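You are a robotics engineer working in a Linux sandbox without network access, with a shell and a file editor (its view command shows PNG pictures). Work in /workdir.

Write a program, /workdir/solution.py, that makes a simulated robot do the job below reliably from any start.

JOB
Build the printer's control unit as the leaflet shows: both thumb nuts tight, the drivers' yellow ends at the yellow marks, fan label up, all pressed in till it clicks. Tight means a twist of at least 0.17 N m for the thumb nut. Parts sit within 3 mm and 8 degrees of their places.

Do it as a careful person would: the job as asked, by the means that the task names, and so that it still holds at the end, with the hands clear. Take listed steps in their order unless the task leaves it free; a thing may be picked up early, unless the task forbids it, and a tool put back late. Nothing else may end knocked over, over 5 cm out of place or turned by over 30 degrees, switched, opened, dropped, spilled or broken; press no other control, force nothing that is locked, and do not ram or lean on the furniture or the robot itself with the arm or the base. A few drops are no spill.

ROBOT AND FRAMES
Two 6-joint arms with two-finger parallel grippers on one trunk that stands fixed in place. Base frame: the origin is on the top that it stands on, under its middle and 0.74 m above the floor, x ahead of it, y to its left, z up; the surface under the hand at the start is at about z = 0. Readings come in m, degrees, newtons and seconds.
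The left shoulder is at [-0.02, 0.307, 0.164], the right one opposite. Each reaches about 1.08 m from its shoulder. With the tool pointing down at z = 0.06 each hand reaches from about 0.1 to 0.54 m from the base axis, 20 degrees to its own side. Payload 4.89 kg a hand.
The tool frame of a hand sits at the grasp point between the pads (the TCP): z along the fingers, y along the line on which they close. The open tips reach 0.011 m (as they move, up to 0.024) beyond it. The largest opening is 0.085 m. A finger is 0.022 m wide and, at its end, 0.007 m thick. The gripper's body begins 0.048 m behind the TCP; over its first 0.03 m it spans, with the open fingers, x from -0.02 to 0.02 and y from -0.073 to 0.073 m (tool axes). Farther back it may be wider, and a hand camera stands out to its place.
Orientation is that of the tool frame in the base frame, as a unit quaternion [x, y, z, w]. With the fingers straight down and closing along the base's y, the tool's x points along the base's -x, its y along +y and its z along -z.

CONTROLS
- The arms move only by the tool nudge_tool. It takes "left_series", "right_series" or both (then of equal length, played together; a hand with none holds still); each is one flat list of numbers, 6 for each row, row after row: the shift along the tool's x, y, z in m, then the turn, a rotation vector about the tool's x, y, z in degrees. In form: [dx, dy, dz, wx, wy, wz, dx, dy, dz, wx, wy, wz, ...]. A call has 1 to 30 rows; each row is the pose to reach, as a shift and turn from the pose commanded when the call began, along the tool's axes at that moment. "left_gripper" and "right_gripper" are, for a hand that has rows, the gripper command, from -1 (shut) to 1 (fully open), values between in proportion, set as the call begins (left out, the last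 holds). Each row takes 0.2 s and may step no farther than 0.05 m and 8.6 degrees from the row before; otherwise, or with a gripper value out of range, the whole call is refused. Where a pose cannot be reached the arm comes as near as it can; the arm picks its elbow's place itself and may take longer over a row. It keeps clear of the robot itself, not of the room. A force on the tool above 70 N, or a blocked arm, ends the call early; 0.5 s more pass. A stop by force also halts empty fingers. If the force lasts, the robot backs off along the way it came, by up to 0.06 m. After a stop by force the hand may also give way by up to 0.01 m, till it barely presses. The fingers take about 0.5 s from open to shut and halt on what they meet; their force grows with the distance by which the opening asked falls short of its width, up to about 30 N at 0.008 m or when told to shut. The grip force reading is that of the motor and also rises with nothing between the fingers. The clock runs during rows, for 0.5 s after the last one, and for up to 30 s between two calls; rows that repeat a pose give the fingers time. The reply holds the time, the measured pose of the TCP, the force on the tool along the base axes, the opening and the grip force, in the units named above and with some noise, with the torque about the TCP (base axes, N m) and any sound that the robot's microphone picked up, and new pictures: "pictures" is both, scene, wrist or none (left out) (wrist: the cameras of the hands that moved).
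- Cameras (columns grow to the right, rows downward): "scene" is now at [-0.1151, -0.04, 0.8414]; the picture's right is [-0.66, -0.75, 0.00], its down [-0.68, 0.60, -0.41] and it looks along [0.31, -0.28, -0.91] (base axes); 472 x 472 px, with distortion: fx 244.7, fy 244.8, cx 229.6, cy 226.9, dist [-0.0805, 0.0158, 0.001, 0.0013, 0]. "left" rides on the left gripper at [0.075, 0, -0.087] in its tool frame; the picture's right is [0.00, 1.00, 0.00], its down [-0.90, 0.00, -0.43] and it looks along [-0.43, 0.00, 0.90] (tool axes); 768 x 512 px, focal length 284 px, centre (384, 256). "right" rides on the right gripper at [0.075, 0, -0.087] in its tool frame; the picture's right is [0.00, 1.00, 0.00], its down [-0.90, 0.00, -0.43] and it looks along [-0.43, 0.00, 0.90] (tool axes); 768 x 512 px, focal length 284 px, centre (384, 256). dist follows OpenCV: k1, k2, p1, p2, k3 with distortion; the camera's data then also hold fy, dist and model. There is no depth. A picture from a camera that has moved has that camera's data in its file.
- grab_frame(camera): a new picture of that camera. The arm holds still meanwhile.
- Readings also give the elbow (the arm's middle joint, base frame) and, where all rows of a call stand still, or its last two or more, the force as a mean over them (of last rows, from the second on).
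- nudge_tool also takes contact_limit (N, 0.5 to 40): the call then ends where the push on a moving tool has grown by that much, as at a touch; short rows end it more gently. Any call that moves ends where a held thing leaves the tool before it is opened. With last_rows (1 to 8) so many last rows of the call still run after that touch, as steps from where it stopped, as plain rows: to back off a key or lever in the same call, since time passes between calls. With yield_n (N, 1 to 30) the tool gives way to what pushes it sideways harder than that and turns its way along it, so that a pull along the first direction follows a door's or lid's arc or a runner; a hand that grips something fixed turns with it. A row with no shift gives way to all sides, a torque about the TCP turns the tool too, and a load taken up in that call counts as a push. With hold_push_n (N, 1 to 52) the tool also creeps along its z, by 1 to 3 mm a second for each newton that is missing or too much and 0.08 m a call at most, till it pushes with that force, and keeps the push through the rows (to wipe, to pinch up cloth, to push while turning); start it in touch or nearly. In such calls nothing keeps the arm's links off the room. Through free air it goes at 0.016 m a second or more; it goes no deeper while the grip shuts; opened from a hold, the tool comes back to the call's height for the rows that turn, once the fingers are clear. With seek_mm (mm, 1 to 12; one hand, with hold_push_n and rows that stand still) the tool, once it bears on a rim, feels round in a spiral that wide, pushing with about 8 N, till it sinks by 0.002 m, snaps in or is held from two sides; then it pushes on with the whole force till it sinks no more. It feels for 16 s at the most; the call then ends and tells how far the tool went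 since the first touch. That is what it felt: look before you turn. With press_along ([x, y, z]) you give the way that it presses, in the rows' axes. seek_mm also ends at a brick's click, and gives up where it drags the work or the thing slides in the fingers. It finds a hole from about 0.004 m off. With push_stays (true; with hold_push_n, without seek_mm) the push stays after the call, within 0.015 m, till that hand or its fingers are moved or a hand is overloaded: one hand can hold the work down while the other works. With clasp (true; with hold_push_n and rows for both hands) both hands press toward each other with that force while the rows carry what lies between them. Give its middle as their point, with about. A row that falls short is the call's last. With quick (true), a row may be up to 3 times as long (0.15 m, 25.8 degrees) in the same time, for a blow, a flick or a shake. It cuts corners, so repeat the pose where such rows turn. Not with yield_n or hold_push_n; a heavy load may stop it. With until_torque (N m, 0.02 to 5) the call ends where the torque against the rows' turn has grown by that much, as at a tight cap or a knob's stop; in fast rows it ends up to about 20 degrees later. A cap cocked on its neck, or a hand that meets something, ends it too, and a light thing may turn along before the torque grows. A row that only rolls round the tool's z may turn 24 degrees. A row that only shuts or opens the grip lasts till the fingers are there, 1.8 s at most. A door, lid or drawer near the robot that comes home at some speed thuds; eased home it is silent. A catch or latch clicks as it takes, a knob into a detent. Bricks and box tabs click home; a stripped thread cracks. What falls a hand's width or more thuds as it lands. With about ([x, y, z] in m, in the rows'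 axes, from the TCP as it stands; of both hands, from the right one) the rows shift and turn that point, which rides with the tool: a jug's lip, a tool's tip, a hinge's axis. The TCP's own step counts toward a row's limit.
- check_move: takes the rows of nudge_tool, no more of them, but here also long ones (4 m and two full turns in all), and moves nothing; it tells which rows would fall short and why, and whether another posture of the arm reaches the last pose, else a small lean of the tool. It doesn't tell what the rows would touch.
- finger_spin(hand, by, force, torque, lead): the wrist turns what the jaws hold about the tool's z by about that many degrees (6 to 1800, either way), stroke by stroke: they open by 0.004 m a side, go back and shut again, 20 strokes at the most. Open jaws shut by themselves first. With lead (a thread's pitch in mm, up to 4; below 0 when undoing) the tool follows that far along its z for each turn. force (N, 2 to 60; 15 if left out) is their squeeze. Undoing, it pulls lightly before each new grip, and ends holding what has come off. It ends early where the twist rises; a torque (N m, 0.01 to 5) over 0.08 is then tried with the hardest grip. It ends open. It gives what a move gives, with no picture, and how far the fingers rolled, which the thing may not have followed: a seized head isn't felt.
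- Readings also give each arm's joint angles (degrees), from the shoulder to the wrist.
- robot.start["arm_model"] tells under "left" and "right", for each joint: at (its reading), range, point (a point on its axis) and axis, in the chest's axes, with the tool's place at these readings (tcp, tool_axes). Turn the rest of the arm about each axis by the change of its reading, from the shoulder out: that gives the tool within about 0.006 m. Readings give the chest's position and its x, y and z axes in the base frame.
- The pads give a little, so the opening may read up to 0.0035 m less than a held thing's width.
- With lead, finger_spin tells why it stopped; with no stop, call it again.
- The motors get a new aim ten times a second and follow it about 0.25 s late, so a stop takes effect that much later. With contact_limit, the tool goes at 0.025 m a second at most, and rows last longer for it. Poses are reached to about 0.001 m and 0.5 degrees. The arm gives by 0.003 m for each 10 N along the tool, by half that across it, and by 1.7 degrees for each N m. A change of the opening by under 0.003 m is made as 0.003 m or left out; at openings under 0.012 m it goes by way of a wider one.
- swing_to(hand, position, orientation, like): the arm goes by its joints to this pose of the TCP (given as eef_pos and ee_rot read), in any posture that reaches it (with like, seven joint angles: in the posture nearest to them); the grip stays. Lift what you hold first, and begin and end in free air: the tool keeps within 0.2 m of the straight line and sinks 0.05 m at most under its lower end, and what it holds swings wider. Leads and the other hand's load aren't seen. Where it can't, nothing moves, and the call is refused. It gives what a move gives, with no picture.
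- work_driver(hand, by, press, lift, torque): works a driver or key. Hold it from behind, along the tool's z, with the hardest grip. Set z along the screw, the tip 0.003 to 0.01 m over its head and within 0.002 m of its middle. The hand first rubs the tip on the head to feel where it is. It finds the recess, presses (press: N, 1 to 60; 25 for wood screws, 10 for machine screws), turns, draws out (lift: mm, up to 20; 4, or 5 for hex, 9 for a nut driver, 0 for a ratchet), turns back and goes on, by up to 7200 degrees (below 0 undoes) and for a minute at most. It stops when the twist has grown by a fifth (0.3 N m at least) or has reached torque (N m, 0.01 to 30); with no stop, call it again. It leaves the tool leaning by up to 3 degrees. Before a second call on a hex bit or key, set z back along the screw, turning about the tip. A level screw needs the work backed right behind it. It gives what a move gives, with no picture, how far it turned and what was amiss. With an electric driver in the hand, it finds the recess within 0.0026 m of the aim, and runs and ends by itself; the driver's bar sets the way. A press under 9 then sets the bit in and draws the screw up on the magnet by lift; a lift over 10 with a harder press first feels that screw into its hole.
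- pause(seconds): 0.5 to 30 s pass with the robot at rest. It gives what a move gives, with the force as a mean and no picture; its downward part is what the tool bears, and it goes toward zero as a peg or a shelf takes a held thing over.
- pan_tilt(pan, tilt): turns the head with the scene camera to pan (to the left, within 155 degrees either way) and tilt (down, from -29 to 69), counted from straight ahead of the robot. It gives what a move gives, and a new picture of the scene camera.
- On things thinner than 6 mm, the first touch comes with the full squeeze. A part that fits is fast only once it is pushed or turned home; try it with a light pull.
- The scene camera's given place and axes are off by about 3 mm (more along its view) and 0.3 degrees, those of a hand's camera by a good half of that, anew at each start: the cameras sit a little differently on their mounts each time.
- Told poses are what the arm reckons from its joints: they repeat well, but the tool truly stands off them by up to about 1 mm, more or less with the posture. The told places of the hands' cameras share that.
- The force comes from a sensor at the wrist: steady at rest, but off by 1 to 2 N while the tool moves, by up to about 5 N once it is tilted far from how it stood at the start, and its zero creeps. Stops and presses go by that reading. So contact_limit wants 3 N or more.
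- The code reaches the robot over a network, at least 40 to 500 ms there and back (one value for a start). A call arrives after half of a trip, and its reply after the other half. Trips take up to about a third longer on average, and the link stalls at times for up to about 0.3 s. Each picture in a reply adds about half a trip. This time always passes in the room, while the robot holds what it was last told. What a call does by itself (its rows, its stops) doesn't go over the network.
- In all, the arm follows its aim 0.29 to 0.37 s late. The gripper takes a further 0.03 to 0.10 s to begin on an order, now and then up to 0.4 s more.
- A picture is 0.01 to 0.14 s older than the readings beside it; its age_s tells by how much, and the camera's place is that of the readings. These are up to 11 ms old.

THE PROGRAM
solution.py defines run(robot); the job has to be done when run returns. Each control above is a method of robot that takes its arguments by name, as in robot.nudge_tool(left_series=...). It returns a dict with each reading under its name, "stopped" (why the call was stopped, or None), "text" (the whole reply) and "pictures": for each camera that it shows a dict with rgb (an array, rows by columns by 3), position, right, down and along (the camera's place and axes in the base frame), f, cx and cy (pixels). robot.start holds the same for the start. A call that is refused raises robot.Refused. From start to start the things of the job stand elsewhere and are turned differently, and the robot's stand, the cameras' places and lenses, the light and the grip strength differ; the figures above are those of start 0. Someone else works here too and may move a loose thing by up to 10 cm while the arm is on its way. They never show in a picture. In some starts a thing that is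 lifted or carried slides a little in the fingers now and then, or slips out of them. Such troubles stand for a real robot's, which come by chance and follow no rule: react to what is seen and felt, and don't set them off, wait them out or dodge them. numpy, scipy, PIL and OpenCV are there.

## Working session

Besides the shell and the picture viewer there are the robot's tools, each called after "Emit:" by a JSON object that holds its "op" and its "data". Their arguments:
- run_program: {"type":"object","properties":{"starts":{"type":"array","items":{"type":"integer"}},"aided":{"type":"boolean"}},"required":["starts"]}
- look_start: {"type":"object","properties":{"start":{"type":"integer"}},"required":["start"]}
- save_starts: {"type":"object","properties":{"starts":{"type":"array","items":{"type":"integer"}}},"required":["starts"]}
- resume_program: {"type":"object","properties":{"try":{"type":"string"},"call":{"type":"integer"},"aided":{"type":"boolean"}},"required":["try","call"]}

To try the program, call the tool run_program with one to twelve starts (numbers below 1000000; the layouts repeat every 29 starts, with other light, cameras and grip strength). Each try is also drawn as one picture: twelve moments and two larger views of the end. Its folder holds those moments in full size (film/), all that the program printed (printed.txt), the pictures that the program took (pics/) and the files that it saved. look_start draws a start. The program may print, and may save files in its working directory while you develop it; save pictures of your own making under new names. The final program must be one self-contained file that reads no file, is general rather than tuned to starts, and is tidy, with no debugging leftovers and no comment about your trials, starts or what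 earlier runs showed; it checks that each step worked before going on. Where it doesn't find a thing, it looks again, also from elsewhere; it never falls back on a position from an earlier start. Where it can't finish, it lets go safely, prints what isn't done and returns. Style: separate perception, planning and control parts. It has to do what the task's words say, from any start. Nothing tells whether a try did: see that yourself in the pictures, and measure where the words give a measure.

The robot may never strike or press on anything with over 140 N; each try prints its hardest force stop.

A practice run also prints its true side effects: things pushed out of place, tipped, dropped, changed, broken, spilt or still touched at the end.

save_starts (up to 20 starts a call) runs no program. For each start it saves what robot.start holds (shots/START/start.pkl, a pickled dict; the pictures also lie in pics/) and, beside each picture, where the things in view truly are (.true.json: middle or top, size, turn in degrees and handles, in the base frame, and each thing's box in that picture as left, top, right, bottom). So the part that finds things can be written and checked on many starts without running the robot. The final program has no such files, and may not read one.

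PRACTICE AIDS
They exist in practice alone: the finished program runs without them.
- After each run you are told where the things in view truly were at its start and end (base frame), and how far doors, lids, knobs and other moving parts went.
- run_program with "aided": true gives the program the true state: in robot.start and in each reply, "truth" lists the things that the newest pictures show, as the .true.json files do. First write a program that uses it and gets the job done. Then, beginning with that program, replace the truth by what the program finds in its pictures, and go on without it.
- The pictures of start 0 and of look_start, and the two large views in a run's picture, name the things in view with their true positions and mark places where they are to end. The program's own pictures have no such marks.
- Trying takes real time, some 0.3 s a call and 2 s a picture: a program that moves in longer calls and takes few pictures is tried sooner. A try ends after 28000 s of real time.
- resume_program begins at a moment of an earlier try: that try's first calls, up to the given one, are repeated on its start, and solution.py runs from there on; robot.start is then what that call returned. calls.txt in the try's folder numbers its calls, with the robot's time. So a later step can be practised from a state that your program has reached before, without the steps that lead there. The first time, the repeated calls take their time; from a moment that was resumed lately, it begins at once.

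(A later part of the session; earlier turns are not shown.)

```bash
cd /workdir; cat src/32_camera.py src/34_colour.py src/38_survey.py src/40_scene.py
```

```text
class HandCamera:
    """Where a hand camera truly sits on its gripper, as told by the pads in its picture."""

    def __init__(self, picture, tool, gap):
        picture.usable = ~picture.covered_by(linkage_shape(gap), tool @ SIDEWAYS, 0)
        twists = freedoms(tool[:3, :3], (2, 2, 2), (0, 0, 0))
        pads, _ = fit_pose(pads_shape(gap), [picture], tool @ FACE_ON, twists, (3, 2, 1))
        self.mount, self.balance = FACE_ON @ inverse(pads) @ picture.eye, WhiteBalance()

    def corrected(self, picture, tool, gap, spheres):
        """The picture with its camera's true place, and with the gripper and these spheres left out."""
        picture.eye = tool @ self.mount
        picture.usable = ~(picture.covered_by(linkage_shape(gap), tool @ SIDEWAYS, 4)
                           | picture.covered_by(pads_shape(gap), tool @ FACE_ON, 2) | picture.behind(spheres))
        picture.balance = self.balance
        self.balance.learn(picture)
        return picture


# =============================================================================
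# Perception: colours, and searching for parts by them
# =============================================================================

class Colour(namedtuple('Colour', 'red blue light saturation hue shading')):
    """Two opponent chromas, the log of the lightness, and three spreads."""

    def density(self, tones):
        axis = unit((self.red, self.blue)).tolist()
        red, blue, light = tones[..., 0] - self.red, tones[..., 1] - self.blue, tones[..., 2] - self.light
        squares = (((red * axis[0] + blue * axis[1]) / self.saturation) ** 2
                   + ((blue * axis[0] - red * axis[1]) / self.hue) ** 2 + (light / self.shading) ** 2)
        return np.exp(-np.minimum(squares, 80) / 2) / ((2 * np.pi) ** 1.5 * self.saturation * self.hue * self.shading)


MAT = Colour(-0.25, 0.11, -0.95, 0.025, 0.02, 0.2)
TABLE_COLOURS = (MAT, Colour(-0.22, 0.08, -1.3, 0.03, 0.025, 0.25), Colour(-0.17, 0.04, -1.65, 0.04, 0.03, 0.35),
                 Colour(0.25, -0.155, -0.52, 0.05, 0.02, 0.1), Colour(0.35, -0.22, -0.82, 0.04, 0.02, 0.17),
                 Colour(0.39, -0.245, -1.3, 0.045, 0.02, 0.3), Colour(0.28, -0.105, -1.12, 0.055, 0.016, 0.25))
MATERIAL_COLOURS = {
    'black': Colour(0.01, -0.01, -2.2, 0.12, 0.1, 0.65), 'white': Colour(0.01, -0.01, -0.45, 0.06, 0.045, 0.35),
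    'steel': Colour(0.01, -0.01, -0.95, 0.07, 0.05, 0.5), 'brass': Colour(0.39, -0.37, -1.25, 0.24, 0.05, 0.45),
    'yellow': Colour(0.53, -0.6, -0.9, 0.25, 0.05, 0.35), 'copper': Colour(0.29, -0.25, -1.25, 0.25, 0.13, 0.5),
    'orange': Colour(0.9, -0.29, -1.25, 0.3, 0.06, 0.4), 'red': Colour(1.3, -0.07, -1.35, 0.3, 0.05, 0.35),
    'green': Colour(-0.35, -0.43, -1.4, 0.15, 0.06, 0.55), 'pcb': Colour(-0.37, -0.42, -1.8, 0.24, 0.1, 0.45),
    'blue': Colour(-0.66, 0.57, -1.25, 0.18, 0.05, 0.4), 'navy': Colour(-0.6, 0.52, -1.15, 0.25, 0.07, 0.6),
    'purple': Colour(-0.07, 0.41, -1.15, 0.15, 0.08, 0.45)}
ANY_COLOUR = 0.1


def tones_of(rgb):
    red, green, blue = np.moveaxis(rgb * np.float32((1, 1, 1.07)) / 255, -1, 0)
    light = (red + green + blue) / 3 + 0.03
    return np.stack([0.87 * (red - (green + blue) / 2) / light, 0.75 * (blue - green) / light, np.log(light)], -1)


def table_density(tones):
    return sum(colour.density(tones) for colour in TABLE_COLOURS) / len(TABLE_COLOURS)


class WhiteBalance:
    """The colour cast of a camera, taken from the picture that has shown most of the mat."""

    def __init__(self):
        self.cast, self.support = np.zeros(3, np.float32), 50

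    def learn(self, picture):
        offsets = (tones_of(picture.rgb[::6, ::6])[picture.usable[::6, ::6]] - MAT[:3]) * (1, 1, 0)
        cast = np.zeros(3)
        for radius in (0.11, 0.08, 0.05, 0.04, 0.03):
            near = np.linalg.norm(offsets - cast, axis=1) < radius
            cast = offsets[near].sum(0) / max(near.sum(), 1)
        if near.sum() > self.support:
            self.cast, self.support = np.float32(cast), near.sum()


class Colouring:
    """What the colours of a picture's pixels say they show. `colours` are indices into a palette."""

    def __init__(self, picture):
        codes = (blur(picture.rgb, 0.5) // 2) @ np.int32((1 << 14, 1 << 7, 1))
        palette, colours = np.unique(np.where(picture.usable, codes, -1), return_inverse=True)
        self.picture, self.colours, self.known = picture, np.int32(colours).reshape(codes.shape), {}
        self.is_real = palette >= 0
        self.tones = tones_of(np.float32(palette[:, None] >> (14, 7, 0) & 127) * 2 + 0.5) - picture.balance.cast
        sample = self.tones[self.colours[picture.usable][::37]]
        exposures = np.linspace(-0.5, 0.5, 11)
        fits = [np.log(table_density(sample - UP * exposure) + ANY_COLOUR).sum() - 50 * abs(exposure)
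                for exposure in exposures]
        self.tones[:, 2] -= exposures[np.argmax(fits)]
        self.table = table_density(self.tones) * self.is_real
        self.anything = (0.2 * self.table + ANY_COLOUR
                         + sum(colour.density(self.tones) for colour in MATERIAL_COLOURS.values()) / 16)

    def evidence(self, material):
        """The log odds of each colour for a material against all else; for the table they are at most 0."""
        if material not in self.known:
            if material in MATERIAL_COLOURS:
                odds = np.log((MATERIAL_COLOURS[material].density(self.tones) + ANY_COLOUR / 4) / self.anything)
                odds = np.clip(odds, np.where(self.table > 4 * ANY_COLOUR, -2.5, -1.2), 2)
            else:
                odds = np.clip(np.log((self.table + 1e-9) / self.anything), -1.8, 0)
            self.known[material] = np.float32(odds * self.is_real)
        return self.known[material]

    def bare(self):
        """The pixels that surely show bare table."""
        bare = np.uint8(self.table > 4 * ANY_COLOUR)[self.colours]
        bare = cv2.morphologyEx(cv2.medianBlur(bare, 3), cv2.MORPH_OPEN, disc(3))
        return cv2.erode(cv2.dilate(bare, disc(2)), disc(3)) > 0

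    def scores(self, shape, frame, shifts):
        """The evidence for a shape with bare table round it, in square metres, at each shift."""
        picture, centre = self.picture, apply(frame, shape.centre)
        window = picture.window(shape, frame, 5)
        if min(window[2] - window[0], window[3] - window[1]) < 8:
            return np.zeros(len(shifts))
        shades, _ = picture.draw(shape, frame, window)
        near = cv2.dilate(shades, disc(4)) > 0
        stride = int(np.sqrt(near.sum() / 450)) + 1
        rows, columns = np.nonzero(near[::stride, ::stride])
        shades = shades[rows * stride, columns * stride]
        moves = np.round(picture.project(centre + shifts) - picture.project(centre)).astype(int)
        columns = np.clip(columns[:, None] * stride + window[0] + moves[:, 0], 0, picture.size[0] - 1)
        rows = np.clip(rows[:, None] * stride + window[1] + moves[:, 1], 0, picture.size[1] - 1)
        colours, materials = self.colours.take(rows * picture.size[0] + columns), shape.materials[shades]
        total = sum(self.evidence(material).take(colours[materials == material]).sum(0)
                    for material in set(shape.materials))
        return total * (stride * apply(inverse(picture.eye), centre)[2] / picture.focal) ** 2

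    def match(self, shape, frame):
        """How well a shape's colours agree with the picture, and how much of the table round it
        is bare; both up to 1."""
        picture = self.picture
        rim = int(9 * MM * picture.focal / distance(picture.eye, frame)) + 3
        left, top, right, bottom = window = picture.window(shape, frame, rim)
        if min(right - left, bottom - top) < 8:
            return 0.0, 0.0
        cut = np.s_[top:bottom, left:right]
        shades, usable, colours = picture.draw(shape, frame, window)[0], picture.usable[cut], self.colours[cut]
        values = [self.evidence(material)[colours[(shape.materials == material)[shades] & usable]]
                  for material in set(shape.materials) & set(MATERIAL_COLOURS)]
        weight = sum(np.sqrt(len(value)) for value in values)
        agreement = sum(value.sum() / np.sqrt(max(len(value), 1)) for value in values) / (2 * weight + 10)
        around = (cv2.dilate(shades, disc(rim)) > 0) & (cv2.dilate(shades, disc(2)) == 0) & usable
        shown = min(1.3 * np.sum(usable & (shades > 0)) / (np.sum(shades > 0) + 1), 1)
        return shown * agreement, shown * np.sum(self.table[colours[around]] > ANY_COLOUR) / (around.sum() + 1)


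class Sighting(namedtuple('Sighting', 'kind frame likeness agreement bareness')):
    @property
    def worth(self):
        unusual = self.frame[2, 2] < (0.9 if self.kind.is_squat else -0.5)
        return self.likeness + self.agreement + self.bareness - 0.2 * unusual

    @property
    def is_convincing(self):
        has_look_alikes = self.kind in (RADIO, RELAY)
        return (self.likeness > (0.4 if self.kind.is_large else 0.5) and self.worth > 1.6
                and self.likeness + self.agreement > (0.98 if has_look_alikes else 0.7))


def likely_poses(kind, colourings, place, reach, count):
    """The resting poses near a place (x, y, z) for which the colours speak most."""
    steps = np.linspace(-reach, reach, 2 * int(min(reach / (1.7 * MM), 8)) + 1)
    shifts = np.array([(x, y, 0) for x in steps for y in steps])
    found = []
    for rest in kind.rests:
        period = 2 * np.pi / (len(kind.twins) if rest[2, 2] > 0.99 else 1)
        options = []
        for yaw in np.arange(0, period - 1e-6, (10 if kind.is_large else 20) * DEG):
            frame = flat_pose(*place, yaw) @ rest
            frame[:2, 3] += place[:2] - apply(frame, kind.shape.centre)[:2]
            scores = sum(colouring.scores(kind.shape, frame, shifts) for colouring in colourings)
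            options.append((scores.max(), shifted(frame, shifts[np.argmax(scores)])))
        found += [option for i, option in enumerate(options)
                  if option[0] >= max(options[i - 1][0], options[(i + 1) % len(options)][0])]
    found.sort(key=lambda option: (not (kind.is_squat and option[1][2, 2] > 0.99), -option[0]))
    return [frame for _, frame in found[:count]]


def sight(kind, colourings, guess):
    """Fit a part from a guess, and judge the result by its edges and its colours."""
    pictures = [colouring.picture for colouring in colourings]
    size = max(kind.shape.radius * p.focal / distance(p.eye, guess) for p in pictures)
    twists = ON_SUPPORT if kind.is_large else ON_TABLE
    frame, likeness = fit_pose(kind.marks, pictures, guess, twists, [f for f in (4, 2) if size > 11 * f] + [1])
    return Sighting(kind, frame, likeness, *np.mean([c.match(kind.shape, frame) for c in colourings], 0))


def search(kind, colourings, place, reach, count=4):
    """The best sighting of a part near a place."""
    sightings = [sight(kind, colourings, frame) for frame in likely_poses(kind, colourings, place, reach, count)]
    return max(sightings, key=lambda sighting: sighting.worth)


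# =============================================================================
# Perception: a map of the table and of the parts on it
# =============================================================================

MAP_LOW, MAP_CELL, MAP_SHAPE = np.array([-0.3, -1.2]), 4 * MM, (290, 480)
MAP_POINTS = MAP_LOW + (np.moveaxis(np.indices(MAP_SHAPE), 0, -1) + 0.5) * MAP_CELL
WORK_LOW, WORK_HIGH = np.array([-0.02, -1.0]), np.array([0.72, 0.5])
LEVELS = np.array([0, 7, 14, 22, 32, 45, 60, 80, 100, 130, 160, 200, 235, 270]) * MM
OVERHANG, WALL_HEIGHT, LEAFLET_SLOPE = 3, 1.0, 2.1


def inside_work_area(points, margin=0.0):
    return np.all((points[..., :2] > WORK_LOW + margin) & (points[..., :2] < WORK_HIGH - margin), -1)


def unsurveyed_heights():
    """Heights to keep above before anything is seen: low things, then leaflets, then the wall."""
    return np.float32(np.interp(MAP_POINTS[..., 0], (0.48, 0.66, 0.685, 0.69), (0.07, 0.27, 0.27, WALL_HEIGHT)))


def onto_map(picture, image, z):
    """An image of a picture's size, as it falls on the map at height z; zero outside the view."""
    cells = np.array([[0, MAP_CELL, MAP_POINTS[0, 0, 0]], [MAP_CELL, 0, MAP_POINTS[0, 0, 1]], [0, 0, z], [0, 0, 1]])
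    local = inverse(picture.eye)[:3] @ cells
    lens = np.array([[picture.focal, 0, picture.centre[0]], [0, picture.focal, picture.centre[1]], [0, 0, 1]])
    warped = cv2.warpPerspective(image, lens @ local, MAP_SHAPE[::-1], flags=cv2.INTER_NEAREST | cv2.WARP_INVERSE_MAP)
    in_front = local[2, 0] * np.arange(MAP_SHAPE[1]) > 0.02 - local[2, 2] - local[2, 1] * np.arange(MAP_SHAPE[0])[:, None]
    return warped * in_front


def at_all_levels(picture, mask):
    return np.array([onto_map(picture, np.uint8(mask), z) for z in LEVELS]) > 0


def footprint(shape, frame, margin):
    cells = (apply(frame, shape.vertices)[:, :2] - MAP_POINTS[0, 0]) / MAP_CELL
    mask = cv2.fillConvexPoly(np.zeros(MAP_SHAPE, np.uint8), cv2.convexHull(np.int32(cells[:, ::-1] * 16)), 1, shift=4)
    return cv2.dilate(mask, disc(round(margin / MAP_CELL))) > 0


class Survey:
    """What pictures from several sides tell: space in front of bare table is free."""

    def __init__(self, colourings, arm_bases):
        self.colourings, self.stock = colourings, inside_work_area(MAP_POINTS)
        for base in arm_bases:
            self.stock &= np.linalg.norm(MAP_POINTS - base[:2], axis=2) > 90 * MM
        self.free = np.zeros((len(LEVELS), *MAP_SHAPE), bool)
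        self.seen = np.zeros(MAP_SHAPE, bool)
        for colouring in colourings:
            self.carve(colouring)
        depths, bare = MAP_POINTS[:, 0, 0], self.free[0, :, inside_work_area(MAP_POINTS).any(0)].sum(0)
        ended = (depths > 0.68) & (bare <= 0.6 * np.interp(0.66, depths, bare))
        self.wall = depths[ended].min(initial=0.76)

    def carve(self, colouring):
        self.free |= at_all_levels(colouring.picture, colouring.bare())
        self.seen |= onto_map(colouring.picture, np.uint8(colouring.picture.usable), 0) > 0

    def explain(self, things):
        """Take known things off the map, with the space that only they hide."""
        hidden, other = np.zeros_like(self.free), np.zeros_like(self.free)
        for colouring in self.colourings:
            picture = colouring.picture
            covered = np.zeros_like(picture.usable)
            for thing in things:
                if picture.shows(apply(thing.frame, thing.kind.shape.vertices)).any():
                    covered |= picture.covered_by(thing.kind.shape, thing.frame, 5)
            hidden |= at_all_levels(picture, covered)
            other |= at_all_levels(picture, picture.usable & ~covered)
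        self.free |= hidden & ~other
        for thing in things:
            self.free |= footprint(thing.kind.shape, thing.frame, 8 * MM)

    def is_taken(self, point, radius):
        return np.any(~self.free[1] & (np.linalg.norm(MAP_POINTS - point[:2], axis=2) < radius))

    def heights(self):
        """How high unknown things may stand. The only tall ones are leaflets, which lean back."""
        taken = ~self.free
        taken[:OVERHANG] = np.logical_or.accumulate(taken[OVERHANG - 1::-1], 0)[::-1]
        heights = np.append(LEVELS, LEVELS[-1])[np.logical_and.accumulate(taken, 0).sum(0)]
        heights = np.where(self.seen, heights, np.minimum(heights, unsurveyed_heights()))
        heights = np.where(MAP_POINTS[..., 0] < 0.45, np.minimum(heights, 0.1), heights)
        heights[MAP_POINTS[..., 0] < WORK_LOW[0]] = 0
        heights = cv2.morphologyEx(np.float32(heights), cv2.MORPH_OPEN, np.ones((3, 3)))
        heights = np.maximum(heights, cv2.morphologyEx(heights * (heights > 0.11), cv2.MORPH_CLOSE, disc(8)))
        depths = MAP_POINTS[..., 0] - np.maximum.accumulate(np.where(heights > 0, MAP_LOW[0], MAP_POINTS[..., 0]), 0)
        heights = np.float32(np.where(heights > 0.11, np.minimum(heights, 0.025 + LEAFLET_SLOPE * depths), heights))
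        heights[MAP_POINTS[..., 0] > self.wall] = WALL_HEIGHT
        return heights

    def hints(self, kind):
        """The middles of the heaps that have a part's size; those first that have most of its
        colour and stand free."""
        shares, views = np.zeros(MAP_SHAPE), np.full(MAP_SHAPE, 0.01)
        for colouring in self.colourings:
            picture, matches = colouring.picture, np.uint8(colouring.evidence(kind.colour) > 0)
            shares += onto_map(picture, matches[colouring.colours], LEVELS[1])
            views += onto_map(picture, np.uint8(picture.usable), LEVELS[1])
        taken = np.uint8(~self.free[:OVERHANG].all(0) & self.seen & self.stock)
        sizes, found = np.sort(kind.shape.high - kind.shape.low), []
        for neck in (2, 4, 6):
            labels, _ = ndimage.label(ndimage.binary_opening(taken, np.ones((neck, neck))))
            for cells in ndimage.value_indices(labels, ignore_value=0).values():
                centre, sides, _ = cv2.minAreaRect(np.float32(MAP_POINTS[cells]))
                share = np.mean(shares[cells] / views[cells])
                if (0.5 * sizes[2] < max(sides) + MAP_CELL < 1.15 * sizes[2] + 30 * MM and share > 0.03
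                        and min(sides) < 1.15 * sizes[1] + 25 * MM
                        and all(np.linalg.norm(centre - place[:2]) > 0.4 * sizes[2] for _, place in found)):
                    heap = np.zeros(MAP_SHAPE, np.uint8)
                    heap[cells] = 1
                    ring = cv2.dilate(heap, disc(4)) > cv2.dilate(heap, disc(2))
                    found.append((share * np.mean(self.free[:OVERHANG, ring]) ** 4, np.append(centre, 0)))
        return [place for _, place in sorted(found, key=lambda entry: -entry[0])]

    def views(self, kind, place):
        """The pictures that show a place best."""
        around = place + 0.7 * kind.shape.radius * np.vstack([np.eye(3)[:2], -np.eye(3)[:2], np.zeros(3)])
        worth = [colouring.picture.shows(around).mean() ** 2 / np.linalg.norm(colouring.picture.eye[:3, 3] - place)
                 for colouring in self.colourings]
        return [self.colourings[i] for i in np.argsort(worth)[::-1][:3] if worth[i] > 0.4 * max(worth)]

    def sightings(self, kind):
        """What may be things of a kind and is not yet explained: clear sightings as they turn up, then
        the doubtful ones, the best first."""
        reach, doubtful = np.clip(0.3 * kind.shape.radius, 7 * MM, 25 * MM), []
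        for place in self.hints(kind)[:14]:
            if self.views(kind, place) and self.is_taken(place, kind.shape.radius / 2):
                sighting = search(kind, self.views(kind, place), place, reach, 2)
                if sighting.worth > 1.85:
                    yield sighting
                elif sighting.worth > 1.1:
                    doubtful.append((sighting, place))
        for sighting, place in sorted(doubtful, key=lambda entry: -entry[0].worth)[:8]:
            if self.is_taken(place, kind.shape.radius / 2):
                yield sighting


class Thing:
    """Something at a known pose; a raised thing lies on another, not on the table."""

    def __init__(self, kind, frame, raised=False):
        self.kind, self.frame, self.raised = kind, frame, raised

    @property
    def centre(self):
        return apply(self.frame, self.kind.shape.centre)

    def seat(self, offset):
        """A level place on the thing."""
        seat = self.frame @ offset
        return flat_pose(*seat[:3, 3], yaw_of(seat))

    def relocate(self, colourings, reach, trust):
        """Find the thing near where it is thought to be; returns the best sighting, convincing or not."""
        best = sight(self.kind, colourings, self.frame)
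        if self.raised:
            best = best._replace(bareness=0.7)
        else:
            other = search(self.kind, colourings, self.centre * (1, 1, 0), reach)
            best = other if other.worth > best.worth + trust else best
        if best.is_convincing:
            self.frame = self.kind.nearest_twin(best.frame, self.frame)
        return best

    def refit(self, picture, offset, least=0.38):
        """Fit the unit or the stand so that a place on it is where a picture shows it; tells whether the
        fit has the least likeness. The board's outline is left out, as its shadow looks much like it."""
        def fitted(start):
            frame = start
            for twists, reduction, margin in ((ON_TABLE, 2, 4 * MM), (ON_SUPPORT, 1, 1.5 * MM)):
                view = picture.within(marks, frame, margin) if 'pcb' in marks.materials else picture
                frame, likeness = fit_pose(marks, [view], frame, twists, (reduction,), 5)
            sight_line = (frame @ offset - picture.eye)[:3, 3]
            frame = shifted(frame, -sight_line * frame[2, 3] / sight_line[2])
            return likeness - 50 * max(distance(frame @ offset, start @ offset) - 3 * MM, 0), frame

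        marks, level = self.kind.marks, flat_pose(*self.frame[:2, 3], 0, yaw_of(self.frame))
        if np.sum(picture.covered_by(marks, level, 0) & picture.usable) < 1000:
            return True
        fits = [fitted(level @ pose((x * MM, 0, 0))) for x in ((0, -2.5, 2.5, -5, 5) if self.kind is STAND else (0,))]
        if max(quality for quality, _ in fits) < 0.6:
            rough, likeness = fit_pose(self.kind.shape, [picture], level, ON_TABLE, (4, 2), 5)
            fits += [fitted(rough), (min(likeness, 0.4), rough)]
        quality, frame = max(fits, key=lambda fit: fit[0])
        if quality > least:
            self.frame = frame
        return quality > least


class Scene:
    """What is known of the table: the unit as far as it is built, loose things and clutter."""

    def __init__(self, arm_bases):
        self.arm_bases, self.survey, self.clutter = arm_bases, None, unsurveyed_heights()
        self.unit, self.done, self.loose, self.guesses = None, [], [], {}

    def remap(self, pictures):
        """Start anew from pictures of the whole table; tells whether the chassis is in them."""
        survey, kind = Survey([Colouring(picture) for picture in pictures], self.arm_bases), unit_kind(self.done)
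        views = survey.views(kind, self.unit.centre) if self.unit else None
        sightings = itertools.chain([sight(kind, views, self.unit.frame)] if views else [], survey.sightings(kind))
        found = next((sighting for sighting in sightings if sighting.worth > 1.55), None)
        if found is None:
            return False
        self.survey, self.unit, self.loose, self.guesses = survey, Thing(kind, found.frame), [], {}
        self.explain(self.unit)
        for kind in (BOARD, BRIDGE, STAND):
            found = None if any(step.kind is kind for step in self.done) else next(survey.sightings(kind), None)
            if found and found.worth > 1.9:
                self.add(Thing(kind, found.frame))
        return True

    def suspects(self, kind):
        """Things that may be of a kind and haven't been looked at closely yet."""
        if kind not in self.guesses:
            self.guesses[kind] = self.survey.sightings(kind)
        for guess in self.guesses[kind]:
            yield Thing(kind, guess.frame)
        for stand, holder in itertools.product(self.known(STAND), HOLDERS * (kind in FUSES)):
            yield Thing(kind, stand.seat(holder), raised=True)

    def known(self, kind):
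        return [thing for thing in self.loose if thing.kind is kind]

    def add(self, thing):
        self.loose.append(thing)
        self.explain(thing)

    def explain(self, thing):
        self.survey.explain([thing])
        self.clutter = self.survey.heights()

    def learn(self, picture):
        colouring = Colouring(picture)
        self.survey.carve(colouring)
        self.clutter = self.survey.heights()
        return colouring

    def tick_off(self, step):
        self.done.append(step)
        self.unit.kind = unit_kind(self.done)

    def take_back(self):
        self.done.pop()
        self.unit.kind = unit_kind(self.done)

    def terrain(self, without=None):
        things = self.loose + [self.unit] * (self.unit is not None)
        return Terrain(self.clutter, [thing for thing in things if thing is not without])


def fit_in_hand(kind, colouring, tool, expected, up):
    """How a part sits in the tool frame, or None if that can't be seen.

    The picture tells little about its distance from the camera. That follows from the height at which
    it was picked up (`up` is in the tool frame), or else from the way in which it can have slid.
    """
    def fitted(guess, turns, handicap):
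        twists = freedoms(tool[:3, :3], (1.5, 0.5, 1.5), (0, turns, 0))
        frame, likeness = fit_pose(kind.marks, [picture], tool @ guess, twists, (2, 1))
        worth, frame = likeness + 0.6 * colouring.match(kind.shape, frame)[0], inverse(tool) @ frame
        return worth - handicap, likeness, frame

    picture, centre = colouring.picture, apply(expected, kind.shape.centre)
    shows_tilt = kind.shape.radius > 30 * MM
    fits = [fitted(expected, 0, 0)]
    fits += [fitted(shifted(expected, -up * drop * MM), 0, 0.03 if shows_tilt else 0.15) for drop in (3, 6, 9)]
    _, likeness, frame = max(fits, key=lambda fit: fit[0])
    if shows_tilt:
        fits += [fitted(twisted(frame, np.array([0, 0, 0, 0, tilt * DEG, 0]), centre), 5, 0.06)
                 for tilt in ((0,) if likeness > 0.6 else (0, 14, -14))]
    _, likeness, frame = max(fits, key=lambda fit: fit[0])
    if likeness < 0.4:
        return None
    ray, shift = unit(centre - (inverse(tool) @ picture.eye)[:3, 3]), apply(frame, kind.shape.centre) - centre
    if np.linalg.norm(np.cross(shift, ray)) > 2 * MM or angle_between(frame, expected) > 0.1 * DEG:
        doubt = np.eye(3) + 9 * (np.outer(up, up) + np.outer(tool[2, :3], tool[2, :3]))
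    else:
        doubt = np.eye(3) - 0.75 * np.outer(up, up)
    noise = 0.04 * np.eye(3) + np.outer(ray, ray) * (40 * MM / kind.shape.radius) ** 2
    return shifted(frame, doubt @ np.linalg.solve(doubt + noise, shift) - shift)
```

```bash
cd /workdir; cat src/30_fit.py; cat dev/dbg.py dev/x15.py dev/guard.py dev/build.sh dev/ed.py
```

```text
# =============================================================================
# Perception: pictures, drawing shapes into them and fitting their poses
# =============================================================================

class Picture:
    """A pinhole picture with the pose of its camera (x right, y down, z along)."""

    def __init__(self, rgb, eye, focal, centre, usable=None):
        self.rgb, self.eye, self.focal, self.centre = rgb, eye, focal, np.asarray(centre, float)
        self.usable = np.ones(rgb.shape[:2], bool) if usable is None else usable
        self.size, self.balance = np.array(rgb.shape[1::-1]), None

    @classmethod
    def from_reply(cls, data):
        rgb, focal, centre = np.asarray(data['rgb']), data['f'], (data['cx'], data['cy'])
        usable = None
        if data.get('dist') is not None:
            lens = np.array([[focal, 0, centre[0]], [0, data.get('fy', focal), centre[1]], [0, 0, 1]])
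            ideal = np.array([[focal, 0, centre[0]], [0, focal, centre[1]], [0, 0, 1]])
            u, v = cv2.initUndistortRectifyMap(lens, np.asarray(data['dist'], float), None, ideal,
                                               rgb.shape[1::-1], cv2.CV_32FC1)
            usable = (u >= 0) & (v >= 0) & (u <= rgb.shape[1] - 1) & (v <= rgb.shape[0] - 1)
            rgb = cv2.remap(rgb, u, v, cv2.INTER_CUBIC, borderMode=cv2.BORDER_REPLICATE)
        eye = pose(data['position'], axes_from(data['along'], np.asarray(data['down'], float)))
        return cls(rgb, eye, focal, np.array(centre) - 0.5, usable)

    def reduced(self, factor):
        if factor == 1:
            return self
        size = self.size // factor
        cut = np.s_[:size[1] * factor, :size[0] * factor]
        rgb = cv2.resize(self.rgb[cut], size, interpolation=cv2.INTER_AREA)
        usable = cv2.resize(self.usable[cut] * np.uint8(255), size, interpolation=cv2.INTER_AREA)
        return Picture(rgb, self.eye, self.focal / factor, (self.centre + 0.5) / factor - 0.5, usable == 255)

    def project(self, points):
        local = apply(inverse(self.eye), points)
        return self.centre + self.focal * local[..., :2] / np.maximum(local[..., 2:], 5 * MM)

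    def rays(self, pixels):
        local = (np.asarray(pixels) - self.centre) / self.focal
        return np.concatenate([local, np.ones_like(local[..., :1])], -1) @ self.eye[:3, :3].T

    def on_level(self, pixels, z):
        """The points at height z that these pixels show."""
        rays = self.rays(pixels)
        return self.eye[:3, 3] + rays * (z - self.eye[2, 3]) / np.minimum(rays[..., 2:], -1e-3)

    def shows(self, points):
        pixels = np.round(self.project(points)).astype(int)
        inside = np.all((pixels >= 0) & (pixels < self.size), -1)
        pixels = np.clip(pixels, 0, self.size - 1)
        return inside & self.usable[pixels[..., 1], pixels[..., 0]]

    def window(self, shape, frame, margin, clip=True):
        """Left, top, right and bottom of the pixels round a shape."""
        pixels = self.project(apply(frame, shape.vertices))
        low = np.floor(pixels.min(0)).astype(int) - margin
        high = np.ceil(pixels.max(0)).astype(int) + margin + 1
        if clip:
            low, high = np.clip(low, 0, self.size), np.clip(high, 0, self.size)
        return (*low, *high)

    def draw(self, shape, frame, window, fine=1):
        """Shade numbers and inverse depths of a shape, with fine x fine samples a pixel."""
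        left, top, right, bottom = window
        size = np.array([right - left, bottom - top]) * fine
        shades, nearness = np.zeros(size[::-1], np.uint16), np.zeros(size[::-1], np.float32)
        local = inverse(self.eye) @ frame
        points, normals = apply(local, shape.vertices), shape.normals @ local[:3, :3].T
        offsets = np.sum(normals * apply(local, shape.anchors), 1)
        focal, centre = self.focal * fine, (self.centre - (left, top) + 0.5) * fine - 0.5
        near = 1 / np.maximum(points[:, 2], 5 * MM)
        pixels = centre + focal * points[:, :2] * near[:, None]
        columns = ((np.arange(size[0]) - centre[0]) / focal).astype(np.float32)
        rows = ((np.arange(size[1]) - centre[1]) / focal).astype(np.float32)[:, None]
        shown = np.flatnonzero(offsets < -1e-4)
        corners = pixels[shape.faces[shown]]
        low, high = np.maximum(corners.min(1), 0).astype(int), np.minimum(corners.max(1) + 2, size).astype(int)
        faces = zip(np.int32(np.round((corners - low[:, None]) * 16)), low.tolist(), high.tolist(),
                    (normals[shown] / offsets[shown, None]).tolist(), near[shape.faces[shown]].max(1).tolist(),
                    shape.shade_of[shown])
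        for outline, (u0, v0), (u1, v1), (a, b, c), nearest, shade in faces:
            if u1 > u0 and v1 > v0:
                plane = np.minimum(a * columns[u0:u1] + (b * rows[v0:v1] + c), nearest)
                plane *= cv2.fillConvexPoly(np.zeros(plane.shape, np.uint8), outline, 1, shift=4)
                so_far = nearness[v0:v1, u0:u1]
                shades[v0:v1, u0:u1][plane > so_far] = shade
                np.maximum(so_far, plane, out=so_far)
        return shades, nearness

    def covered_by(self, shape, frame, margin):
        """The pixels that show a shape or lie within a margin of it."""
        shades, _ = self.draw(shape, frame, (0, 0, *self.size))
        return cv2.dilate(shades, disc(margin)) > 0

    def only(self, pixels):
        picture = Picture(self.rgb, self.eye, self.focal, self.centre, self.usable & pixels)
        picture.balance = self.balance
        return picture

    def without(self, shape, frame):
        return self.only(~self.covered_by(shape, frame, 4))

    def within(self, shape, frame, margin):
        """The picture with all left out that isn't a margin (m) inside of a shape's outline."""
        width = int(margin * self.focal / (self.eye[2, 3] - apply(frame, shape.centre)[2]))
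        return self.only(cv2.erode(np.uint8(self.covered_by(shape, frame, 0)), disc(width)) > 0)

    def behind(self, spheres):
        """The pixels in which spheres, given as rows of (x, y, z, radius), hide what lies on the table."""
        rays = self.rays(np.moveaxis(np.indices(self.size // 4), 0, -1) * 4 + 1.5)
        rays /= np.linalg.norm(rays, axis=2, keepdims=True)
        hidden = np.zeros(rays.shape[:2], bool)
        for offset, radius in zip(spheres[:, :3] - self.eye[:3, 3], spheres[:, 3]):
            along = rays @ offset
            inside = along ** 2 - offset @ offset + radius ** 2
            entry = self.eye[2, 3] + rays[..., 2] * (along - np.sqrt(np.abs(inside)))
            hidden |= (along > 0) & (inside > 0) & (entry > 25 * MM)
        return cv2.resize(np.uint8(hidden.T), self.size, interpolation=cv2.INTER_NEAREST) > 0


def disc(radius):
    return cv2.getStructuringElement(cv2.MORPH_ELLIPSE, (2 * radius + 1, 2 * radius + 1))


def blur(image, sigma):
    return cv2.GaussianBlur(image, (0, 0), sigma, borderType=cv2.BORDER_REPLICATE)


def local_mean(image, weight, sigma):
    return blur(image * weight[..., None], sigma) / (blur(weight, sigma)[..., None] + 1e-12)


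class Overlay:
    """A shape drawn over a picture, each shade in the colour that the picture has there."""
    FINE, SOFTNESS, DETAIL = 3, 1.05, 3.0

    def __init__(self, picture, shape, frame):
        self.picture, self.shape = picture, shape
        self.window = left, top, right, bottom = picture.window(shape, frame, 9)
        self.empty = min(right - left, bottom - top) < 12
        if self.empty:
            return
        self.seen = blur(picture.rgb[top:bottom, left:right] / np.float32(255), 0.6)
        fine, nearness = picture.draw(shape, frame, self.window, self.FINE)
        middle = np.s_[self.FINE // 2::self.FINE, self.FINE // 2::self.FINE]
        self.shades = fine[middle]
        lettering = cv2.dilate(shape.lettered[self.shades], disc(2)) > 0
        self.usable = np.float32(picture.usable[top:bottom, left:right] & ~lettering)
        self.nearness = cv2.dilate(np.ascontiguousarray(nearness[middle]), np.ones((5, 5)))
        self.active = (self.nearness > 0) & (self.usable > 0)
        self.empty = self.active.sum() < 30
        if self.empty:
            return
        outside = self.usable * (self.nearness == 0)
        self.ground = local_mean(self.seen, outside + np.float32(1e-4) * self.usable, 2.5)
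        self.colours = np.zeros((len(shape.materials), 3), np.float32)
        self.colours += self._shade_means(self.seen)
        for _ in range(2):
            self.colours = np.clip(self.colours + self._shade_means(self.seen - self.paint(fine)), 0, 1)
        self.painted = self.paint(fine)
        self.residual = self.detail(self.seen - self.painted)[self.active]

    def _shade_means(self, image):
        shades, weight, count = self.shades.ravel(), self.usable.ravel(), len(self.colours)
        sums = [np.bincount(shades, image[..., i].ravel() * weight, count) for i in range(3)]
        area = np.bincount(shades, weight, count)
        fallback = image[self.active].mean(0)
        return ((np.column_stack(sums) + 0.01 * fallback) / (area[:, None] + 0.01)).astype(np.float32)

    def paint(self, fine):
        table = np.zeros((len(self.colours), 4), np.float32)
        table[1:, :3], table[0, 3] = self.colours[1:], 1
        layers = cv2.resize(np.take(table, fine, 0), self.seen.shape[1::-1], interpolation=cv2.INTER_AREA)
        layers = blur(layers, self.SOFTNESS)
        return layers[..., :3] + layers[..., 3:] * self.ground

    def detail(self, image):
        return image - local_mean(image, self.usable + np.float32(1e-4), self.DETAIL)

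    def likeness(self):
        """How well the drawn edges match those in the picture, from -1 to 1."""
        if self.empty:
            return 0.0
        seen, painted = self.detail(self.seen)[self.active], self.detail(self.painted)[self.active]
        return float(np.sum(seen * painted) / np.sqrt(np.sum(seen ** 2) * np.sum(painted ** 2) + 1e-12))

    def slopes(self, twists, centre):
        """How the drawing changes under each of these twists of the shape."""
        rows, columns = np.nonzero(self.active)
        pixels = np.column_stack([columns + self.window[0], rows + self.window[1]])
        points = self.picture.eye[:3, 3] + self.picture.rays(pixels) / self.nearness[self.active][:, None]
        along_u = cv2.Sobel(self.painted, -1, 1, 0, ksize=1, scale=0.5)[self.active]
        along_v = cv2.Sobel(self.painted, -1, 0, 1, ksize=1, scale=0.5)[self.active]
        change, out = np.zeros_like(self.seen), []
        for twist in twists:
            moved = points + 1e-5 * (twist[:3] + np.cross(twist[3:], points - centre))
            flow = (self.picture.project(moved) - pixels) / 1e-5
            change[self.active] = -along_u * flow[:, :1] - along_v * flow[:, 1:]
            out.append(self.detail(change)[self.active].ravel())
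        return np.column_stack(out).astype(float)

    def weights(self):
        size = np.sum(self.residual ** 2, 1)
        scale = max(2.5 * np.mean(size), 1e-5)
        return np.repeat(1 / (scale + size), 3)


def freedoms(rotation, shifts, turns):
    """Twists along and about three axes, each as large as is to be expected (mm, degrees)."""
    twists = np.zeros((6, 6))
    twists[:3, :3] = (rotation * shifts).T * MM
    twists[3:, 3:] = (rotation * turns).T * DEG
    return twists[np.any(twists, 1)]


ON_TABLE = freedoms(np.eye(3), (8, 8, 0), (0, 0, 12))
ON_SUPPORT = freedoms(np.eye(3), (8, 8, 1.5), (0, 0, 12))


def likeness_of(shape, pictures, frame):
    return np.mean([Overlay(picture, shape, frame).likeness() for picture in pictures])


def fit_pose(shape, pictures, guess, twists, reductions=(2, 1), rounds=6):
    """Move a shape along the given twists till its edges lie on those in the pictures.

    Returns the pose and its likeness.
    """
    centre, amounts, frame, overlays = apply(guess, shape.centre), np.zeros(len(twists)), guess, []
    for factor in reductions:
        views = [picture.reduced(factor) for picture in pictures]
        if factor == 1 < reductions[0] and likeness_of(shape, views, guess) > likeness_of(shape, views, frame):
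            amounts, frame = np.zeros(len(twists)), guess
        for _ in range(rounds):
            overlays = [Overlay(view, shape, frame) for view in views]
            normal, pull, sweep = np.eye(len(twists)), -amounts, 0.0
            for overlay in overlays:
                if not overlay.empty:
                    slopes = overlay.slopes(twists, centre)
                    weighted = slopes.T * overlay.weights() / 4
                    normal, pull = normal + weighted @ slopes, pull + weighted @ overlay.residual.ravel()
            step = 1.3 * np.linalg.solve(normal, pull)
            amounts = amounts + step
            before, frame = frame, twisted(guess, amounts @ twists, centre)
            for view in views:
                moves = view.project(apply(frame, shape.vertices)) - view.project(apply(before, shape.vertices))
                sweep = max(sweep, np.abs(moves).max())
            if sweep < 0.08:
                break
    return frame, float(np.mean([overlay.likeness() for overlay in overlays]))
# development wrappers: tiles of fits and a log of what was decided
TILES=[]
def _u8(x): return (np.clip(x,0,1)*255).astype(np.uint8)
def tile(p,shape,frame,size=200,text='',margin=1.4):
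    l,t,r,b=p.window(shape,frame,2,clip=False); h=min(int(max(r-l,b-t)*margin/2)+2,384); cu,cv=np.clip(((l+r)//2,(t+b)//2),0,(768,512))
    w=(cu-h,cv-h,cu+h,cv+h); f=max(1,int(np.ceil(size/(2*h))))
    M=np.array([[f,0,-w[0]*f+(f-1)/2],[0,f,-w[1]*f+(f-1)/2]],float)
    im=cv2.warpAffine(cv2.LUT(p.rgb,_u8((np.arange(256)/255)**0.7)),M,(2*h*f,2*h*f),flags=cv2.INTER_CUBIC)
    sh,_=p.draw(shape,frame,w,f); e=(sh!=np.roll(sh,1,0))|(sh!=np.roll(sh,1,1))
    im[e]=(im[e]*0.5+np.array([255,0,255])*0.5).astype(np.uint8)
    im=cv2.resize(im,(size,size),interpolation=cv2.INTER_AREA)
    cv2.putText(im,text,(2,11),0,0.38,(255,255,0),1); return im
def keep(name,im):
    TILES.append(1); cv2.imwrite(f'T{G.n:04d}_{len(TILES):03d}_{name}.jpg',im[...,::-1],[cv2.IMWRITE_JPEG_QUALITY,93])
def rel(a,b):
    d=inverse(a)@b; return f'{np.round(d[:3,3]*1e3,1)} {np.round(Rotation.from_matrix(d[:3,:3]).as_rotvec(degrees=True),1)}'
def note(*a): log(f'[{G.n} {G.clock:.0f}s]',*a)

def meta(tag,picture,**k):
    with open('meta.pkl','ab') as f: pickle.dump(dict(tag=tag,n=G.n,eye=picture.eye,usable=cv2.imencode('.png',np.uint8(picture.usable))[1].tobytes(),cast=picture.balance.cast,truth=G.truth,**k),f)
def wrap_method(cls,name):
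    def deco(f):
        old=getattr(cls,name); setattr(cls,name,lambda self,*a,**k: f(old,self,*a,**k))
    return deco
def near_truth(c,r=0.012):
    T=[t for t in (G.truth or []) if np.linalg.norm(np.array(t['centre'][:2])-c[:2])<r]
    return [(t['name'],np.round((np.array(t['centre'])-c)*1e3,1).tolist(),t.get('tilt')) for t in T]
@wrap_method(Arm,'picture')
def _(old,self):
    p=old(self); meta('pic',p,hand=self.name,tool=self.tool,gap=self.gap); return p
@wrap_method(Thing,'relocate')
def _(old,self,colourings,reach,trust):
    before=self.frame; s=old(self,colourings,reach,trust); kind=self.kind
    t=f'{kind.name[:6]} L{s.likeness:.2f} A{s.agreement:.2f} B{s.bareness:.2f}'; c=apply(s.frame,kind.shape.centre)
    note('see' if trust else 'examine',t,'OK' if s.is_convincing else 'NO',np.round(c,4),np.round(s.frame[2,:3],2),rel(before,kind.nearest_twin(s.frame,before)),near_truth(c))
    meta('see',colourings[-1].picture,kind=kind.name,before=before,frame=s.frame,raised=self.raised,views=len(colourings))
    keep('see',tile(colourings[-1].picture,kind.shape,s.frame,200,f'{G.n} '+t)); return s
_fih=fit_in_hand
def fit_in_hand(kind,colouring,tool,guess,up):
    picture=colouring.picture; f=_fih(kind,colouring,tool,guess,up); g=guess if f is None else f; l=Overlay(picture,kind.marks,tool@g).likeness()
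    note('inhand',kind.name,'NONE' if f is None else '',round(l,2),rel(np.eye(4),pose(g[:3,3]-guess[:3,3],g[:3,:3]@guess[:3,:3].T)))
    meta('hand',picture,kind=kind.name,tool=tool,expected=guess,up=up,frame=f)
    keep('hand',tile(picture,kind.shape,tool@g,200,f'{G.n} {l:.2f}')); return f
@wrap_method(Thing,'refit')
def _(old,self,picture,offset,least=0.38):
    before=self.frame; t=time.time(); ok=old(self,picture,offset,least); l=Overlay(picture,self.kind.marks,self.frame).likeness(); B=offset
    note('refit',self.kind.name,ok,round(l,2),rel(before@B,self.frame@B),'z',round(self.frame[2,3]*1e3,1),f'{time.time()-t:.1f}s')
    meta('refit',picture,kind=self.kind.name,before=before,frame=self.frame,done=len(CELL.scene.done),steps=[ALL.index(s) for s in CELL.scene.done],offset=offset)
    keep('unit',tile(picture,self.kind.marks,self.frame,500,f'{G.n} {l:.2f}',1.0)); return ok
def dump(planner):
    sc=CELL.scene; th=planner.thing
    pickle.dump(dict(clutter=sc.clutter,unit=sc.unit.frame,done=len(sc.done),kind=th.kind.name,thing=th.frame,raised=th.raised,seats=planner.seats,loose=[(t.kind.name,t.frame) for t in sc.loose if t is not th],joints=[a.joints for a in CELL.arms]),open(f'state{G.n}.pkl','wb'))
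@wrap_method(TransferPlanner,'next_transfer')
def _(old,self,shunned=()):
    t=time.time(); tr=old(self,shunned)
    if tr is None: note('NOPLAN',self.kind.name,self.thing.centre,f'{time.time()-t:.1f}s'); dump(self)
    else: note('plan',self.kind.name,tr.arm.name,'final' if tr.final else 'table','ROUGH'*tr.grasp.rough,'lean',round(lean_of(self.thing.frame@tr.grasp.frame)/DEG),round(lean_of(tr.target@tr.grasp.frame)/DEG),'w',round(tr.grasp.width*1e3,1),'area',round(tr.grasp.area*1e6),tr.target[:2,3],f'{time.time()-t:.1f}s')
    return tr
@wrap_method(Cell,'pick')
def _(old,self,planner,transfer):
    ok=old(self,planner,transfer); note('picked' if ok else 'REPLAN',transfer.arm.gap); return ok
@wrap_method(Cell,'survey')
def _(old,self):
    global CELL
    CELL=self; t=time.time(); old(self); note('survey',self.scene.unit.frame[:3,3],round(yaw_of(self.scene.unit.frame)/DEG),[t.kind.name for t in self.scene.loose],f'{time.time()-t:.0f}s')
@wrap_method(Cell,'let_go')
def _(old,self,room):
    h=self.hold; note('let_go',h.kind.name,'foot z',round(apply(h.arm.tool@h.frame,h.kind.shape.vertices)[:,2].min()*1e3,1),'F',h.arm.force); old(self,room)
@wrap_method(Cell,'bear_on')
def _(old,self,step):
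    arm,tool=old(self,step); note('bear',step.kind.name,arm.name,None if tool is None else round((arm.tool[2,3]-tool[2,3])*1e3,1),'gap',arm.gap); return arm,tool
@wrap_method(Hold,'feed')
def _(old,self,seat,short,tap):
    self.seat=seat; n=G.n; ok=old(self,seat,short,tap); note('feed',self.kind.name,ok,'short',round(short*1e3,1),'calls',G.n-n,rel(seat,self.arm.tool@self.frame),'tool',np.round(inverse(self.arm.tool)[:3,:3]@((self.arm.tool@self.frame)[:3,3]-seat[:3,3])*(1e3,1e3,0),1)); return ok
@wrap_method(Hold,'feel_round')
def _(old,self,tap):
    rim=self.arm.tool; n=G.n; h=self.height_over(self.seat); ok=old(self,tap); a=rim[:3,1]; d=self.arm.tool[:3,3]-rim[:3,3]
    note('feel',self.kind.name,ok,'rim',round(h*1e3,1),'probes',G.n-n,'moved',np.round(np.array([d@np.cross(UP,a),d@a,d[2]])*1e3,1),'F',self.arm.force); return ok
@wrap_method(Hold,'is_walled')
def _(old,self):
    h=self.height_over(self.seat); ok=old(self); note('walled',ok,round(h*1e3,1)); return ok
@wrap_method(Arm,'press')
def _(old,self,forces,widen=False):
    z=self.tool; n=G.n; old(self,forces,widen); note('press',forces,'calls',G.n-n-1,'click',self.clicked,'moved',np.round((self.tool-z)[:3,3]*1e3,1),'gap',self.gap)
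@wrap_method(Arm,'spin')
def _(old,self,*a):
    z=self.tool; n=G.n; ok=old(self,*a); note('spin',ok,'calls',G.n-n,'moved',np.round((self.tool-z)[:3,3]*1e3,1),self.reply['stopped']); return ok
@wrap_method(Task,'carry_out')
def _(old,self):
    note('=====',self.kind.name,f'wall {time.time()-G.t0:.0f} cpu {time.process_time():.0f} mem {mem()}'); ok=old(self); note('result',ok); return ok
_T=Trouble.__init__
def _ti(self,*a): _T(self,*a); note('TROUBLE',*a,[f.name for f in traceback.extract_stack()[-7:-1] if f.name not in('_','<lambda>')])
Trouble.__init__=_ti
def guard(robot,calls,wall):
    global G
    G=Guard(robot,calls,wall); return G
_run=run
@wrap_method(Task,'carry_out')
def _(old,self):
    if not old(self):
        print('FAILED',self.kind.name)
        if self.kind is BOARD: return False
        try: self.cell.free_hands()
        except Trouble: pass
    return True
Task.ATTEMPTS=4
ALL=list(LEAFLET)
def run(robot):
    cv2.setNumThreads(1)
    try: _run(guard(robot,2000,4500))
    except SystemError: print('guard')
    except Exception: log(traceback.format_exc()); print(traceback.format_exc()[-300:])
    note('END',f'wall {time.time()-G.t0:.0f} cpu {time.process_time():.0f} mem {mem()}')


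import time, pickle, sys, traceback
class Guard:
    def __init__(s,r,calls,wall):
        s.r=r; s.left=calls; s.t0=time.time(); s.wall=wall; s.start=r.start; s.Refused=r.Refused; s.n=0; s.truth=r.start.get('truth'); s.clock=0
        s.f=open('calls.log','w')
    def __getattr__(s,n):
        def f(**k):
            s.left-=1; s.n+=1
            if s.left<0 or time.time()-s.t0>s.wall or mem()>330: raise SystemError('guard')
            t=time.time(); o=getattr(s.r,n)(**k); s.clock=o.get('clock',s.clock)
            if o.get('truth'): s.truth=o['truth']
            kk={a:(f'{len(b)//6} rows '+str(np.round(b[-6:],4).tolist()) if a.endswith('series') else b) for a,b in k.items()}
            s.f.write(f'#{s.n} {n} {kk} wall {time.time()-t:.1f} total {time.time()-s.t0:.0f}\n'+'\n'.join('    '+l for l in o['text'].split('\n') if 'joint' not in l and 'elbow' not in l and 'chest' not in l and 'head pan' not in l)+'\n'); s.f.flush()
            return o
        return f
LOG=open('log.txt','w')
def log(*a):
    print(*a,file=LOG); LOG.flush()
np.set_printoptions(precision=4,suppress=True,linewidth=170)
def pack(p): return ((p.rgb*255+.5).astype(np.uint8),p.eye,p.focal,p.centre,p.usable)
#!/bin/bash
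# usage: build.sh [dev script]
cd /workdir
if [ -z "$1" ]; then cat src/*.py > solution.py; else cat src/*.py dev/guard.py dev/dbg.py "$1" > solution.py; fi
python -c "import ast;ast.parse(open('/workdir/solution.py').read())"; wc -l solution.py
def sub(f,a,b):
    f='/workdir/src/'+[x for x in __import__('os').listdir('/workdir/src') if x.startswith(f)][0]
    s=open(f).read(); assert s.count(a)==1,(f,a,s.count(a)); open(f,'w').write(s.replace(a,b))
```

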